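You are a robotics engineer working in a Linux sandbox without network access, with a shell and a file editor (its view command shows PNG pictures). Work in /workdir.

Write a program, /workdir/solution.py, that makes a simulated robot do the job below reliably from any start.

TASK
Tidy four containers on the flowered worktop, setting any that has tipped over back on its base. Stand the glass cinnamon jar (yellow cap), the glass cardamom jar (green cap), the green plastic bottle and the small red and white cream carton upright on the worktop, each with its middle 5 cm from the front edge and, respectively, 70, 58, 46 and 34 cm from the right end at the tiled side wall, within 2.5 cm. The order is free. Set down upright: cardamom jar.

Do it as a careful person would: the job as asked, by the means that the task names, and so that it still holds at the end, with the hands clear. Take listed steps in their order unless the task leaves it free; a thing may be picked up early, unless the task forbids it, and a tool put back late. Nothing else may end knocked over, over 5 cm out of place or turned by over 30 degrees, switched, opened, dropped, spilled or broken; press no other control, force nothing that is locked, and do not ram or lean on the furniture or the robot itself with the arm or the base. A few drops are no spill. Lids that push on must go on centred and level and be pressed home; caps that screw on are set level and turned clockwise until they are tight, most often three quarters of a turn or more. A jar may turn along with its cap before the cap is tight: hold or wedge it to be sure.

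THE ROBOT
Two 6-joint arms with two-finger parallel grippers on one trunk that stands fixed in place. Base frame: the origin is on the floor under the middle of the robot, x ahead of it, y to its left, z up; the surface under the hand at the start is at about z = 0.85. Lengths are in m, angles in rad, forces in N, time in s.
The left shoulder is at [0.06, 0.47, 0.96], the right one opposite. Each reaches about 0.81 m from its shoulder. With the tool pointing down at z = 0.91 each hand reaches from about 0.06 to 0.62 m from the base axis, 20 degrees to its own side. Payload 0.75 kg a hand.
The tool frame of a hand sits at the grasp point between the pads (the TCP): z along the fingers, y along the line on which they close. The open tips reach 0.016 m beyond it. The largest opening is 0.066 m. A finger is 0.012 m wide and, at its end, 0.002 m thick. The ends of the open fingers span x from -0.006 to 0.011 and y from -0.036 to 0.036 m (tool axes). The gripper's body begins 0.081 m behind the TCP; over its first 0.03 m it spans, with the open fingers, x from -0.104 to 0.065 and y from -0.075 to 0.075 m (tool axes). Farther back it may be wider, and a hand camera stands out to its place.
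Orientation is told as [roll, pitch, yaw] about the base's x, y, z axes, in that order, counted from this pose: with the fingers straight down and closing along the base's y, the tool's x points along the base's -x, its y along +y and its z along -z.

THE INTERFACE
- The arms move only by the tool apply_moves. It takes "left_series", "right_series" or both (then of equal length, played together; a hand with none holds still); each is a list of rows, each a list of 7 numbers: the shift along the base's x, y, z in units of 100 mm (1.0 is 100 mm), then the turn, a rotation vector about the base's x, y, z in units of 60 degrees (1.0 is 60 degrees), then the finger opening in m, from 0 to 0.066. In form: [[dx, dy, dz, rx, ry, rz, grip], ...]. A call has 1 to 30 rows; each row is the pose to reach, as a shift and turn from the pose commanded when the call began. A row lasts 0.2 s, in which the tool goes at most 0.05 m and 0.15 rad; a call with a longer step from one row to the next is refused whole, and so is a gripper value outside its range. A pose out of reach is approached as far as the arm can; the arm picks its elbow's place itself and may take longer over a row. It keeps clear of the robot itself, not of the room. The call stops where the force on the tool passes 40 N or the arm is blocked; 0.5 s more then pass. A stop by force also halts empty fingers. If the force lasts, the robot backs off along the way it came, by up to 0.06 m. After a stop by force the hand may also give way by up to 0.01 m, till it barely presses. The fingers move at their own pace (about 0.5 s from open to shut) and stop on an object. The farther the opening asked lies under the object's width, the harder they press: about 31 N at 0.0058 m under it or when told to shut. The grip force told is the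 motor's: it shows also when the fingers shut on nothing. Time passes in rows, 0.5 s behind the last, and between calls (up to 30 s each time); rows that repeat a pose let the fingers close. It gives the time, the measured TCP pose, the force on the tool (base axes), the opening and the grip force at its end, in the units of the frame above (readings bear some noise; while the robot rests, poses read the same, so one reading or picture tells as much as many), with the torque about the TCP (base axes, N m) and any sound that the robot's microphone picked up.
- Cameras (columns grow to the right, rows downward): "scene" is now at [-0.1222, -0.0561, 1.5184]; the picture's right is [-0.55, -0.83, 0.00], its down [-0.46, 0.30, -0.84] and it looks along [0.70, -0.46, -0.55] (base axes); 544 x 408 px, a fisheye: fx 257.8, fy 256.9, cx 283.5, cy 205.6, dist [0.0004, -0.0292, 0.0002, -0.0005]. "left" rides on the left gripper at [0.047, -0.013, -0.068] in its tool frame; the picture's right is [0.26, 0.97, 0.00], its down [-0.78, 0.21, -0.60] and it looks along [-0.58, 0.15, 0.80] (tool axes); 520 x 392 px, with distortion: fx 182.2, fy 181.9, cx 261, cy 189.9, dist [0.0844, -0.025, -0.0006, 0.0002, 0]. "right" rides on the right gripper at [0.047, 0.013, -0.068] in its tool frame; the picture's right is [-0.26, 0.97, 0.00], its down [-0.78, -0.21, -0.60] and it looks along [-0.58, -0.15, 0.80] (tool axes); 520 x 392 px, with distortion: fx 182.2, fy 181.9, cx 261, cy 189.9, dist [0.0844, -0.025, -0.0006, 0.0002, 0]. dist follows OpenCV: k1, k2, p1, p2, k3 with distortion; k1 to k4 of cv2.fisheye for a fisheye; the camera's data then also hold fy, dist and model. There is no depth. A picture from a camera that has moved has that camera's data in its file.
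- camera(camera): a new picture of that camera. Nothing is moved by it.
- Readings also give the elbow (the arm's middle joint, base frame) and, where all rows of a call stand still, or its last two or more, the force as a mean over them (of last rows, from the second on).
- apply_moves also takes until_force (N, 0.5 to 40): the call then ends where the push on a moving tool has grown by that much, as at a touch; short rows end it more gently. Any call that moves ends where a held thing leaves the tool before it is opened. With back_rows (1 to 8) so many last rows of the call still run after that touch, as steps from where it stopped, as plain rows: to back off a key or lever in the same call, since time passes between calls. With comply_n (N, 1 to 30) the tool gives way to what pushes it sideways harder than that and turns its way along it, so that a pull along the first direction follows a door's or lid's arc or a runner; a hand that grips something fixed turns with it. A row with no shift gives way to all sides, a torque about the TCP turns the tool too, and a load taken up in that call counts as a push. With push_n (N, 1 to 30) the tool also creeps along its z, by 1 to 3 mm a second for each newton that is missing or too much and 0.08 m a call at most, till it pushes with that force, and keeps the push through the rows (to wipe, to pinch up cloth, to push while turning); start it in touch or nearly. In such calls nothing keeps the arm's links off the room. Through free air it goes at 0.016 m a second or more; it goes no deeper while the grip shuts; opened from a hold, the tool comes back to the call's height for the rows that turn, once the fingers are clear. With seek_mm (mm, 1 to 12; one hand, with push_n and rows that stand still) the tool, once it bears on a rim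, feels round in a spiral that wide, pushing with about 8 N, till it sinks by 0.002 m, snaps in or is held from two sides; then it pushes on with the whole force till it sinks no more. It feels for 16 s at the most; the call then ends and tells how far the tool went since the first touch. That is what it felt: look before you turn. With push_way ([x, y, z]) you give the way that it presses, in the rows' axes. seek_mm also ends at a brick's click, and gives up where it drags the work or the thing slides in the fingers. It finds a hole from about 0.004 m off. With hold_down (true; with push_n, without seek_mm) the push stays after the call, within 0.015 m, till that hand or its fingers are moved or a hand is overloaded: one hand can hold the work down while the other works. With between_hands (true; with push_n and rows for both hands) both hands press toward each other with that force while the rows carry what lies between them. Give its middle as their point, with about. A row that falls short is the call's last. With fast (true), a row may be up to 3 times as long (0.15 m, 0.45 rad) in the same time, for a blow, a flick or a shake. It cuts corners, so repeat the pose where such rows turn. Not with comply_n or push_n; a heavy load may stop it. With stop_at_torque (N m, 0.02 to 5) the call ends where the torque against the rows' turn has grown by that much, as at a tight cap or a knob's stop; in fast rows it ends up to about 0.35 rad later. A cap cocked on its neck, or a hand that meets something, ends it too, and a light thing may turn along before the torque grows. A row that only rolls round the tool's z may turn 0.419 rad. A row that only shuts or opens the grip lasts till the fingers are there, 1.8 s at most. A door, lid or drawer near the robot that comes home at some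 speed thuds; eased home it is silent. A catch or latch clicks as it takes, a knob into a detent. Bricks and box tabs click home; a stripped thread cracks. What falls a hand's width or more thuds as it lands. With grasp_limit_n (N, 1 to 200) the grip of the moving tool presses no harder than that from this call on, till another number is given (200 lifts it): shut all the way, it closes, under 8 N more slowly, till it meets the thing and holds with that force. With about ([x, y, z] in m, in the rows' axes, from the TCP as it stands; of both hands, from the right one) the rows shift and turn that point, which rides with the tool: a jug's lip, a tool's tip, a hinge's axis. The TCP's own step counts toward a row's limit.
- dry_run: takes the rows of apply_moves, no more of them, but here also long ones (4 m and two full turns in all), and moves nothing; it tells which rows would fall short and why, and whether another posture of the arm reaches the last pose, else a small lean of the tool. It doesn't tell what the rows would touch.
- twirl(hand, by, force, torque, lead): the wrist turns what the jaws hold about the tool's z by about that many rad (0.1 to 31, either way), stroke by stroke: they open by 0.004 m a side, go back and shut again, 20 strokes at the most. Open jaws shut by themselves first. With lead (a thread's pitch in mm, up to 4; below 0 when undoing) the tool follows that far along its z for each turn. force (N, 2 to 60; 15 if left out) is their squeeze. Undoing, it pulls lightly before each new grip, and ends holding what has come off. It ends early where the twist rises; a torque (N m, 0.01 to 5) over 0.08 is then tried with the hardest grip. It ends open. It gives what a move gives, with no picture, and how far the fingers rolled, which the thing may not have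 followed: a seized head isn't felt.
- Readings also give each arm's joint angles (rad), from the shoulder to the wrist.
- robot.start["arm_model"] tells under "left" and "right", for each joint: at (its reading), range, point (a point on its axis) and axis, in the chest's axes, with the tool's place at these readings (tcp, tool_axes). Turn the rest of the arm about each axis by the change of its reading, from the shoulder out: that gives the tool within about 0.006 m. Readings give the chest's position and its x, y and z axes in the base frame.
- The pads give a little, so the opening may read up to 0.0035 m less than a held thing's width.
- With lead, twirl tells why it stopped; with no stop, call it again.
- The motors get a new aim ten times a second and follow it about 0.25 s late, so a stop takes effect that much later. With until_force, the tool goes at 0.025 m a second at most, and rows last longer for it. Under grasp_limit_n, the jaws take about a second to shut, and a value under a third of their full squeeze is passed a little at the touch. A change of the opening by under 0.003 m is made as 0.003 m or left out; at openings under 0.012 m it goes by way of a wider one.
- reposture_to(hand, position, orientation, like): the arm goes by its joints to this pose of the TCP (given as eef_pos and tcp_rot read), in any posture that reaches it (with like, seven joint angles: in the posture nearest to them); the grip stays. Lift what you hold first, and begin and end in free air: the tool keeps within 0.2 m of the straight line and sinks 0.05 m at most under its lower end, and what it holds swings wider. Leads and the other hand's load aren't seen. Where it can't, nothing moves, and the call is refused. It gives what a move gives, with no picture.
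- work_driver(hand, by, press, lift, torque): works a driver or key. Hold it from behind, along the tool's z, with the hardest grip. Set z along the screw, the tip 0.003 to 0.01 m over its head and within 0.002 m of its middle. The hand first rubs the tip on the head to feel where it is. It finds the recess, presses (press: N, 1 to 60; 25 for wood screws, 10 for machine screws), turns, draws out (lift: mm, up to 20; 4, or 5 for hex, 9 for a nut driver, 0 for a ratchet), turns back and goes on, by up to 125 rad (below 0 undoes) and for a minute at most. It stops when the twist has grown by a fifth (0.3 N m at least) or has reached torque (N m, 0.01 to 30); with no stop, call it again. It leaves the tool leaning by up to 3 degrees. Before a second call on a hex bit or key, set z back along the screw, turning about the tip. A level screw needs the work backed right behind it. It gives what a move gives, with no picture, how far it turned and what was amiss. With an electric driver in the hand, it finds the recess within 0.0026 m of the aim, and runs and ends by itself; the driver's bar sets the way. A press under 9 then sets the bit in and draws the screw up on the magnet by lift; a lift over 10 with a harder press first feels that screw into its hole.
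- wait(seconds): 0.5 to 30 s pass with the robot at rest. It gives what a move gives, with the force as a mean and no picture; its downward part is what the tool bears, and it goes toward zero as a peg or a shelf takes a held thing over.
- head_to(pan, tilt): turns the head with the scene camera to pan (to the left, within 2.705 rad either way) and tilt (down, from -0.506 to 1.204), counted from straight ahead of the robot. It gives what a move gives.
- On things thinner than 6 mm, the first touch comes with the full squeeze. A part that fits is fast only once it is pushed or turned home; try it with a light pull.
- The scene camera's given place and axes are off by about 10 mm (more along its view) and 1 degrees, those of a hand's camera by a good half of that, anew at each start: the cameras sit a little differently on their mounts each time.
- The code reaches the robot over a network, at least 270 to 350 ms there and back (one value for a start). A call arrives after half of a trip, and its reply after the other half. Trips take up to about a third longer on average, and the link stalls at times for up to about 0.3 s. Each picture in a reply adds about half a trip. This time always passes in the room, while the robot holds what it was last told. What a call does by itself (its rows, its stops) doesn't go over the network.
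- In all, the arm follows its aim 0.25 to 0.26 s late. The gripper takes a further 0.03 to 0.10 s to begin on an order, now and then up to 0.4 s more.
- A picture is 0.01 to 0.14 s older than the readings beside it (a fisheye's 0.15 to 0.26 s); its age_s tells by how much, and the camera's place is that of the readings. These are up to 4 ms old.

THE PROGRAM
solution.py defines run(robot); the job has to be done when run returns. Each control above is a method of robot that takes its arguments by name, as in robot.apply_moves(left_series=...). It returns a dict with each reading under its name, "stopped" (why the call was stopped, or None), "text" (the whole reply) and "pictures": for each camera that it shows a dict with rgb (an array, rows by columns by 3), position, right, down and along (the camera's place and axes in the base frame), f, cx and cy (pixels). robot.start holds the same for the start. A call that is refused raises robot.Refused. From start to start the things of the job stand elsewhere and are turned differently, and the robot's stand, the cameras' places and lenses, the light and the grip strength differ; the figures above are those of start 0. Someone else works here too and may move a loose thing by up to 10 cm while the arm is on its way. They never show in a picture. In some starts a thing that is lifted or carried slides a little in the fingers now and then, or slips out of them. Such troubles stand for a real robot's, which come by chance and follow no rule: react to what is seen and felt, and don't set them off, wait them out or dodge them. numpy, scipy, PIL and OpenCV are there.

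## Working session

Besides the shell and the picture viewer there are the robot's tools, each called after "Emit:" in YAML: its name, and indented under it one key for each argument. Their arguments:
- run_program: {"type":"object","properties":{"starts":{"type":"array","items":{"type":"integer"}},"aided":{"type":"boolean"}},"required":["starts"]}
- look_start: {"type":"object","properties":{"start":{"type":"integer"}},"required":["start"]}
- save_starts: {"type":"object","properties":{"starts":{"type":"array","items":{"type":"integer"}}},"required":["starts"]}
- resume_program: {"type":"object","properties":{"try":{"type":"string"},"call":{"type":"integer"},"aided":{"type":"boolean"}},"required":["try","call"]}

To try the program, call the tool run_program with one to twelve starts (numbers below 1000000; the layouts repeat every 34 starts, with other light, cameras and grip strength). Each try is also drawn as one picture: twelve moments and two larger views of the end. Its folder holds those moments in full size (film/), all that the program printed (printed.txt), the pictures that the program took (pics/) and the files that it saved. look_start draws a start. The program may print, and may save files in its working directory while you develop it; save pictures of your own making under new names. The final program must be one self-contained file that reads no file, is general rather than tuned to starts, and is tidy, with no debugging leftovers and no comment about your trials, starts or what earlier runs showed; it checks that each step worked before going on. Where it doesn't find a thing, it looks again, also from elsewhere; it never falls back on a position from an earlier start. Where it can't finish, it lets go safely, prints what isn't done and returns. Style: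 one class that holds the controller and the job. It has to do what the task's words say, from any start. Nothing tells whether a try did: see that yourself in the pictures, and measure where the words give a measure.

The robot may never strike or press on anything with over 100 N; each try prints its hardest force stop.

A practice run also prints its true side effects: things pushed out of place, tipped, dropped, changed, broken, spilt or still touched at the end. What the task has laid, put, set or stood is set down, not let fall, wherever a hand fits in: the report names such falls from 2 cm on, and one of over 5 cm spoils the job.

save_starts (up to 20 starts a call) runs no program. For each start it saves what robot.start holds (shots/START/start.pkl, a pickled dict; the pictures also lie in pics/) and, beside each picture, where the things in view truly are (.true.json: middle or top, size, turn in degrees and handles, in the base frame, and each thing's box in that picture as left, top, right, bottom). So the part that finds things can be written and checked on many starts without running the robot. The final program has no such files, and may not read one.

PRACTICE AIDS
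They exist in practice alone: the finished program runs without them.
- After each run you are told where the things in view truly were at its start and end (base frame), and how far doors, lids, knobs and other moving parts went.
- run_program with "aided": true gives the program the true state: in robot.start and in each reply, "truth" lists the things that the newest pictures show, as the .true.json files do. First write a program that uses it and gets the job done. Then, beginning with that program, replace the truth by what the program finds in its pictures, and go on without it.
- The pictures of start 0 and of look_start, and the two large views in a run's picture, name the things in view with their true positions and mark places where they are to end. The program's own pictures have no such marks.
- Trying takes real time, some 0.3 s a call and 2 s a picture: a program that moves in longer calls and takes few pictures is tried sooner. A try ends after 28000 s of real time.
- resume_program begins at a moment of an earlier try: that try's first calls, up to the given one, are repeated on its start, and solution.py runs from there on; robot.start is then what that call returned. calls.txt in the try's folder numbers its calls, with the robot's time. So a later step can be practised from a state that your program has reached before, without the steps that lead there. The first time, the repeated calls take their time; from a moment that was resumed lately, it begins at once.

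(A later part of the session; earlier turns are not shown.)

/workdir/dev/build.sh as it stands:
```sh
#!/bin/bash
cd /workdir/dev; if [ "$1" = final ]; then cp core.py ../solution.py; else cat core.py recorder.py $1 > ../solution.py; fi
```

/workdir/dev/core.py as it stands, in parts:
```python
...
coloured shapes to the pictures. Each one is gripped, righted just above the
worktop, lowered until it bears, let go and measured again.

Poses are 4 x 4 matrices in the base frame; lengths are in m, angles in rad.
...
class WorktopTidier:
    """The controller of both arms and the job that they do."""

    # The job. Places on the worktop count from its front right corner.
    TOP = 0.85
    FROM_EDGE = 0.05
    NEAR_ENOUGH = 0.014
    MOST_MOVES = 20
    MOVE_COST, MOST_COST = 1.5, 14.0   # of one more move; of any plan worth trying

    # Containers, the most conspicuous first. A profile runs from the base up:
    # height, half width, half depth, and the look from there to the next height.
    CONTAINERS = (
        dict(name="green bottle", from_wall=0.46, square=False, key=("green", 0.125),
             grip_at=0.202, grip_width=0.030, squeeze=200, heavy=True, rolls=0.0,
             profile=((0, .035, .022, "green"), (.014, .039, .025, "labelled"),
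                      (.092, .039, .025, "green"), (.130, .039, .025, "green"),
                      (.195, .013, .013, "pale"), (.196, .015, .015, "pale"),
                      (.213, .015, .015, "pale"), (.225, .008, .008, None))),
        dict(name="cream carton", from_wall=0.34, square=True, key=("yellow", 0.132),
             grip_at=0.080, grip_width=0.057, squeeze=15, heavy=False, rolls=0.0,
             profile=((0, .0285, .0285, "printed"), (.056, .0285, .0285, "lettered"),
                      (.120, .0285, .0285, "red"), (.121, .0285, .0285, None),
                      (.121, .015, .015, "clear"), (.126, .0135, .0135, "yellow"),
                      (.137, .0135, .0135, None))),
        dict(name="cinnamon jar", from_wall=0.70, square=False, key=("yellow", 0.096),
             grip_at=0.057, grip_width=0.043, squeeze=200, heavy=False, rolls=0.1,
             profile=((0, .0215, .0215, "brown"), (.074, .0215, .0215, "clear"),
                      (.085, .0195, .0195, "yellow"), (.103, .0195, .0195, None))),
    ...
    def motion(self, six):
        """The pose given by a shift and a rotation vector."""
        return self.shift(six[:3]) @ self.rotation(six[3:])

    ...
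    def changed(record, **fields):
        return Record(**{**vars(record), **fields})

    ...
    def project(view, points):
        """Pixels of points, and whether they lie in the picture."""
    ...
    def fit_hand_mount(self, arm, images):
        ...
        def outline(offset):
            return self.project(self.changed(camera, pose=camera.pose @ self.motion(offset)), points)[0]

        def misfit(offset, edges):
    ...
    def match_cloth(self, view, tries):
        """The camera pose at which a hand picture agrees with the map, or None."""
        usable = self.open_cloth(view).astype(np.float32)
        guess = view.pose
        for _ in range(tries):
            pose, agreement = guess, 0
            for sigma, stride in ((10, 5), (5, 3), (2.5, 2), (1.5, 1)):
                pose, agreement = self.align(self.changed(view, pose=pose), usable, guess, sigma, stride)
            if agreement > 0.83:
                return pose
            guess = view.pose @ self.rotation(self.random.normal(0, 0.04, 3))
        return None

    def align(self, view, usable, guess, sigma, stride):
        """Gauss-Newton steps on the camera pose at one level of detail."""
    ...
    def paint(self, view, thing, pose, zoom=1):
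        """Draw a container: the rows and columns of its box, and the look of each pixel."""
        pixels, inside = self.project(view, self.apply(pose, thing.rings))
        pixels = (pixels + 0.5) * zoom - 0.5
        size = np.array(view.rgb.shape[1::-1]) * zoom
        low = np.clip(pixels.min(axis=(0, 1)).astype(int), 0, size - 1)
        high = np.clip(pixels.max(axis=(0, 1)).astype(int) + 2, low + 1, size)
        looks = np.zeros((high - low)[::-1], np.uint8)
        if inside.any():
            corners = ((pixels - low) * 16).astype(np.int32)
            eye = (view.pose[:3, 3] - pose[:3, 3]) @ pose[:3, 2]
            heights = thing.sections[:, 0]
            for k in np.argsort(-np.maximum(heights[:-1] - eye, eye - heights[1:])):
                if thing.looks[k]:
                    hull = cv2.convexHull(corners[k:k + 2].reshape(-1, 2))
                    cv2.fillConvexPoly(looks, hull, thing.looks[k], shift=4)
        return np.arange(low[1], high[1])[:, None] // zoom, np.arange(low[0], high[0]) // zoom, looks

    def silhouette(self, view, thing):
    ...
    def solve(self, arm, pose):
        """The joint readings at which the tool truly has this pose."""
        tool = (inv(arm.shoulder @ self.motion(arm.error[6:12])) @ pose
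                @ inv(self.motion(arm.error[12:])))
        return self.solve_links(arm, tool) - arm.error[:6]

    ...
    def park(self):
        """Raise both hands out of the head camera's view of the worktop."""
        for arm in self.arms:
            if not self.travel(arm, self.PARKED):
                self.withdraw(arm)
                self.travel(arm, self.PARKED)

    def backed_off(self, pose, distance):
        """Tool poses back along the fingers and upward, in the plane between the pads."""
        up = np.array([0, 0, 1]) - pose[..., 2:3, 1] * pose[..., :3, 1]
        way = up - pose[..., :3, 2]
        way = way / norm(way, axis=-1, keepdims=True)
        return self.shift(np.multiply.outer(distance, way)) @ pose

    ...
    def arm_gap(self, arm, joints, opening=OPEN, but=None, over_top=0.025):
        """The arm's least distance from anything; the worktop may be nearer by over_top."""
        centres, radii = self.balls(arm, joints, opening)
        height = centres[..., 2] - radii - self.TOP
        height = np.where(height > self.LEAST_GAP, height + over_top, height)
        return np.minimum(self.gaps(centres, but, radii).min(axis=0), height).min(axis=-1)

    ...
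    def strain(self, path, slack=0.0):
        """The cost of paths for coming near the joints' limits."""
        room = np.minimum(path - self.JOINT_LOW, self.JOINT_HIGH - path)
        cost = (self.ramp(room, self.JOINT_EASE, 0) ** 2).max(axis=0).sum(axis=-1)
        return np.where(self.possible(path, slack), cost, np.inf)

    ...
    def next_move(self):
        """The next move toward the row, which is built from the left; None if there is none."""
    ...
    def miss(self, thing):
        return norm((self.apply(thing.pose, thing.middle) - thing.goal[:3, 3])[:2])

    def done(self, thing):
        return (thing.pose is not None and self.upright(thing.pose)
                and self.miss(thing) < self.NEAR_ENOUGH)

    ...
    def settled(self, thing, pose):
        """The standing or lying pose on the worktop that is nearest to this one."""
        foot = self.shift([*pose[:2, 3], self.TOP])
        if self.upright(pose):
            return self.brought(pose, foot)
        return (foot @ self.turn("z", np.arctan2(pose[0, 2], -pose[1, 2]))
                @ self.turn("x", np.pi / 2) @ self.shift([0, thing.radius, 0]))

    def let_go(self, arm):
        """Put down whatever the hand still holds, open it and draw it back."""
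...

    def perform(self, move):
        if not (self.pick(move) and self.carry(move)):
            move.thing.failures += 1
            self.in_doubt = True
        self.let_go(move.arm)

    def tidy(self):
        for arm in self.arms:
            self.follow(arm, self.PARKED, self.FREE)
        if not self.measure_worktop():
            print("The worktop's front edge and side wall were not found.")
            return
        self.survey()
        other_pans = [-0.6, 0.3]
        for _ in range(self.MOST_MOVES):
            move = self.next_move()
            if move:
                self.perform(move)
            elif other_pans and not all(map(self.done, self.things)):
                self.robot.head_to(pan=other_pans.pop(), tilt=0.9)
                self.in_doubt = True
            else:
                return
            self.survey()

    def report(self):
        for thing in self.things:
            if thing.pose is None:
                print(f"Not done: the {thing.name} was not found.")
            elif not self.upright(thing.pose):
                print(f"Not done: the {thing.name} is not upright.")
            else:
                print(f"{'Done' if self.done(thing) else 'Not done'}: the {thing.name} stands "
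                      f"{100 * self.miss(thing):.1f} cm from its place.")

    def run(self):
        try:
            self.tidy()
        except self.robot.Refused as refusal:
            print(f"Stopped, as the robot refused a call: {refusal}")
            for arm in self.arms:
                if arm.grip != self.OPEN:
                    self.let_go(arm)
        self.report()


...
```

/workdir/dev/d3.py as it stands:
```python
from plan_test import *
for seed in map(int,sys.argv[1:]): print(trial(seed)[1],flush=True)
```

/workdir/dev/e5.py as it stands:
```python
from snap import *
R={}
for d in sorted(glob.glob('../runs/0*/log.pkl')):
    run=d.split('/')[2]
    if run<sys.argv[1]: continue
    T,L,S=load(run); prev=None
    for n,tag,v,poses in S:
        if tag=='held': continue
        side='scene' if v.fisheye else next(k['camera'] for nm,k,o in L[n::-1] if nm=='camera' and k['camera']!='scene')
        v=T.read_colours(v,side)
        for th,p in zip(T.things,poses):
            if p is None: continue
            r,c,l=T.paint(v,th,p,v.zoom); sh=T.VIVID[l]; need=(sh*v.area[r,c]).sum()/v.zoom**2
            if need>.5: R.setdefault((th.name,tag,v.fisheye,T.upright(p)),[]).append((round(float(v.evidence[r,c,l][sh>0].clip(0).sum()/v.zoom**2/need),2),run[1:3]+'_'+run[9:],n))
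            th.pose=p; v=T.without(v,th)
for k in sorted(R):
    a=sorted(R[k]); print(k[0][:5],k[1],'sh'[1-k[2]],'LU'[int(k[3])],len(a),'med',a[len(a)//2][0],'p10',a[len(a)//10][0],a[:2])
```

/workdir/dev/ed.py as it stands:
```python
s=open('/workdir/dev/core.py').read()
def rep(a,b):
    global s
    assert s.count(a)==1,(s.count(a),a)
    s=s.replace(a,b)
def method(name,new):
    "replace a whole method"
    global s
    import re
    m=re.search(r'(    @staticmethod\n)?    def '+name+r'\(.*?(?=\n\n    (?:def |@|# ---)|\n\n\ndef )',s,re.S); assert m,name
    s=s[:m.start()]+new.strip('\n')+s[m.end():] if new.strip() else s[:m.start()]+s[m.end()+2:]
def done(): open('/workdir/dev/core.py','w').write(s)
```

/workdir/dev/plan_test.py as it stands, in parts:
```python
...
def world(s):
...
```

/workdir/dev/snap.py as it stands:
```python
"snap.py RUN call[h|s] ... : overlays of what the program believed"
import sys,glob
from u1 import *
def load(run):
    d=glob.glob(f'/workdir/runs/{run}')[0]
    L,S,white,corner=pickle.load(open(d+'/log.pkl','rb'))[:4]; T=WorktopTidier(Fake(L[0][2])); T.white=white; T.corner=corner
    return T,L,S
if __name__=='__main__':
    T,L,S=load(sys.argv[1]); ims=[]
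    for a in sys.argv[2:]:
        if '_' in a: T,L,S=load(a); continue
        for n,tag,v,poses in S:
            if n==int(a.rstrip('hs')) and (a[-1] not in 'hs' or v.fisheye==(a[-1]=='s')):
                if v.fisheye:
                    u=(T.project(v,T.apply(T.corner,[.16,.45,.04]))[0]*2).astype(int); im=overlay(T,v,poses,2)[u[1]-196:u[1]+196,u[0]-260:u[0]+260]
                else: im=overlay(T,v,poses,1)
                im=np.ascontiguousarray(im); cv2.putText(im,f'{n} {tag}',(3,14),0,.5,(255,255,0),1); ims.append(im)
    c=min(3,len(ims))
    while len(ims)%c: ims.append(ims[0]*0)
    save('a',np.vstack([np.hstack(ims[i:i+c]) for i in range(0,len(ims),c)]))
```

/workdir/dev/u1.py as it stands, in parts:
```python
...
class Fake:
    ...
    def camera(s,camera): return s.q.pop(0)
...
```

```bash
cd /workdir/dev; python3 - <<'E'
from ed import *
rep('''            return self.project(self.changed(camera, pose=camera.pose @ self.motion(offset)), points)[0]
''','''            view = self.changed(camera, pose=camera.pose @ self.motion(offset))
            return self.project(view, points)[0]
''')
rep('''                pose, agreement = self.align(self.changed(view, pose=pose), usable, guess, sigma, stride)
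''','''                moved = self.changed(view, pose=pose)
                pose, agreement = self.align(moved, usable, guess, sigma, stride)
''')
rep('''        return np.arange(low[1], high[1])[:, None] // zoom, np.arange(low[0], high[0]) // zoom, looks
''','''        rows, columns = np.ogrid[low[1]:high[1], low[0]:high[0]]
        return rows // zoom, columns // zoom, looks
''')
rep('''worktop, lowered until it bears, let go and measured again.
''','''worktop, lowered until it bears, let go and measured again. One that has been
moved or has slipped is looked for anew; where it then lies awkwardly, it is
turned first, or a neighbour is stood aside for the while.
''')
rep('''    NEAR_ENOUGH = 0.014
''','''    TOLERANCE = 0.025
    NEAR_ENOUGH = 0.014                # leaves a margin for errors of measurement
''')
rep('''    # Containers, the most conspicuous first. A profile runs from the base up:
    # height, half width, half depth, and the look from there to the next height.
''','''    # Containers, the most conspicuous first. The key is the colour to search for, with its
    # height; squeeze limits the grip (N); rolls is how far one may roll when it lies. A profile
    # runs from the base up: height, half width, half depth, and the look up to the next height.
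''')
rep('''                print(f"{'Done' if self.done(thing) else 'Not done'}: the {thing.name} stands "
                      f"{100 * self.miss(thing):.1f} cm from its place.")
''','''                miss = self.miss(thing)
                verdict = "Done" if miss < self.TOLERANCE else "Not done"
                print(f"{verdict}: the {thing.name} stands {100 * miss:.1f} cm from its place.")
''')
rep('''            print(f"Stopped, as the robot refused a call: {refusal}")
            for arm in self.arms:
                if arm.grip != self.OPEN:
                    self.let_go(arm)
''','''            print(f"Stopped, as the robot refused a call: {refusal}")
            if self.corner is not None:
                for arm in self.arms:
                    self.let_go(arm)
                self.park()
''')
rep('''    def perform(self, move):
''','''    def perform(self, move):
        """Pick, carry and set down; after a step that fails, the worktop is searched anew."""
''')
rep('''    def tidy(self):
''','''    def tidy(self):
        """Look and move by turns until all are seen in their places or nothing more helps."""
''')
done()
E
./build.sh final; cp core.py core_v4.py; awk 'length>100 {print FILENAME": "FNR": "length}' core.py
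python3 - <<'E'
import ast,re
s=open('/workdir/solution.py').read(); t=ast.parse(s)
cls=[n for n in t.body if isinstance(n,ast.ClassDef)][0]
names=[n.name for n in cls.body if isinstance(n,ast.FunctionDef)]+[x.id for n in cls.body if isinstance(n,ast.Assign) for x in ast.walk(n.targets[0]) if isinstance(x,ast.Name)]
print('unused',[n for n in names if not re.search(r'\.'+n+r'\b',s) and n!='__init__'])
inst=set(x.attr for x in ast.walk(cls) if isinstance(x,ast.Attribute) and isinstance(x.ctx,ast.Store))
print('undefined',set(re.findall(r'self\.(\w+)',s))-set(names)-inst); print(len(s.splitlines()),'lines', re.findall(r'open\(|pickle|truth|print\(',s))
E
OMP_NUM_THREADS=1 python3 d3.py 0 10 80; python3 e5.py 011 | grep -E "survey" | cut -c1-110; grep -h set_down ../runs/011*/trace.txt | awk '{print $NF}' | tr '\n' ' '
```

```text
unused []
undefined set()
1434 lines ['print(', 'print(', 'print(', 'print(', 'print(']
0 L0 cinL45:0.2 carR45:0.4 greR45:1.3 creR65:2.4 cpu1
10 L10 cinL40:0.5 carR45:0.6 greR45:1.1 creR20:0.2 cpu2
80 L8 cinL45:0.2 carR45:0.4 greR45:0.6 * creR105l:1.2 creR45:0.2 cpu2
carda survey s L 22 med 2.34 p10 2.23 [(2.16, '11_45', 100), (2.16, '11_54', 40)]
carda survey s U 37 med 2.6 p10 2.54 [(2.42, '11_54', 141), (2.53, '11_54', 170)]
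cinna survey s L 12 med 2.57 p10 2.37 [(1.83, '11_54', 68), (2.37, '11_54', 40)]
cinna survey s U 47 med 2.8 p10 2.44 [(2.42, '11_54', 141), (2.42, '11_54', 238)]
cream survey s L 14 med 4.12 p10 3.54 [(2.52, '11_34', 209), (3.54, '11_136', 191)]
cream survey s U 45 med 2.98 p10 2.7 [(2.61, '11_54', 212), (2.67, '11_45', 207)]
green survey s L 39 med 2.84 p10 2.7 [(2.64, '11_136', 166), (2.67, '11_54', 212)]
green survey s U 20 med 2.63 p10 2.51 [(2.5, '11_54', 269), (2.51, '11_54', 238)]
-3:14 -1:13 -1:9 -1:6 -3:15 -0:13 -1:12 -1:14 -1:14 -0:11 -1:12 -7:8 -2:11 0:11 -0:12 1:12 3:19 -2:15 -0:11 -2:8 -2:12 -6:11 -1:11 -0:11 -3:17 -2:13 -0:14 -0:10 2:19 -2:11 0:14 -4:9 -11:11 -3:8 -3:18 -0:13 -2:12 -4:10 0:7 -4:9 -2:12 -3:10 -2:11 1:10 -2:10 
```

```bash
cd /workdir/dev; cat > d4.py <<'E'
from plan_test import *
for s in (0,34,68):
  for g in (.080,.084,.088):
    T=world(s); T.things[1].grip_at=g; out=[]
    while (m:=T.next_move()):
        if m.thing.square:
            gaps=[T.arm_gap(m.arm,T.solve(m.arm,T.backed_off(p@m.grip,np.linspace(0,.085,6))),but=m.thing).min() for p in (m.thing.pose,m.end)]
            out.append(f"lean {np.degrees(np.arccos(-m.grip[2,2])):.0f} cost {m.cost:.1f} gaps {np.round(gaps,3)} strain {T.strain(m.path):.1f}")
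        m.thing.pose=T.settled(m.thing,m.end)
    print(s,g,out)
E
OMP_NUM_THREADS=1 python3 d4.py
```

```text
0 0.08 ['lean 65 cost 2.4 gaps [0.012 0.048] strain 0.0']
0 0.084 ['lean 90 cost 0.2 gaps [0.04 0.04] strain 0.0', 'lean 45 cost 0.1 gaps [0.039 0.058] strain 0.0']
0 0.088 ['lean 75 cost 1.5 gaps [0.019 0.031] strain 0.0']
34 0.08 ['lean 90 cost 0.3 gaps [0.04  0.041] strain 0.0', 'lean 45 cost 0.0 gaps [0.039 0.057] strain 0.0']
34 0.084 ['lean 90 cost 0.3 gaps [0.038 0.04 ] strain 0.0', 'lean 45 cost 0.1 gaps [0.039 0.058] strain 0.0']
34 0.088 ['lean 75 cost 1.8 gaps [0.018 0.031] strain 0.0']
68 0.08 ['lean 65 cost 2.7 gaps [0.01  0.048] strain 0.0']
68 0.084 ['lean 90 cost 0.2 gaps [0.04  0.041] strain 0.0', 'lean 45 cost 0.1 gaps [0.039 0.058] strain 0.0']
68 0.088 ['lean 75 cost 1.7 gaps [0.017 0.031] strain 0.0']
```

```bash
cd /workdir/dev; sed -i 's/grip_at=0.080/grip_at=0.088/' core.py; ./build.sh final; cp core.py core_v4.py; cmp core.py ../solution.py && grep -c "grip_at=0.088" ../solution.py
```

```text
1
```

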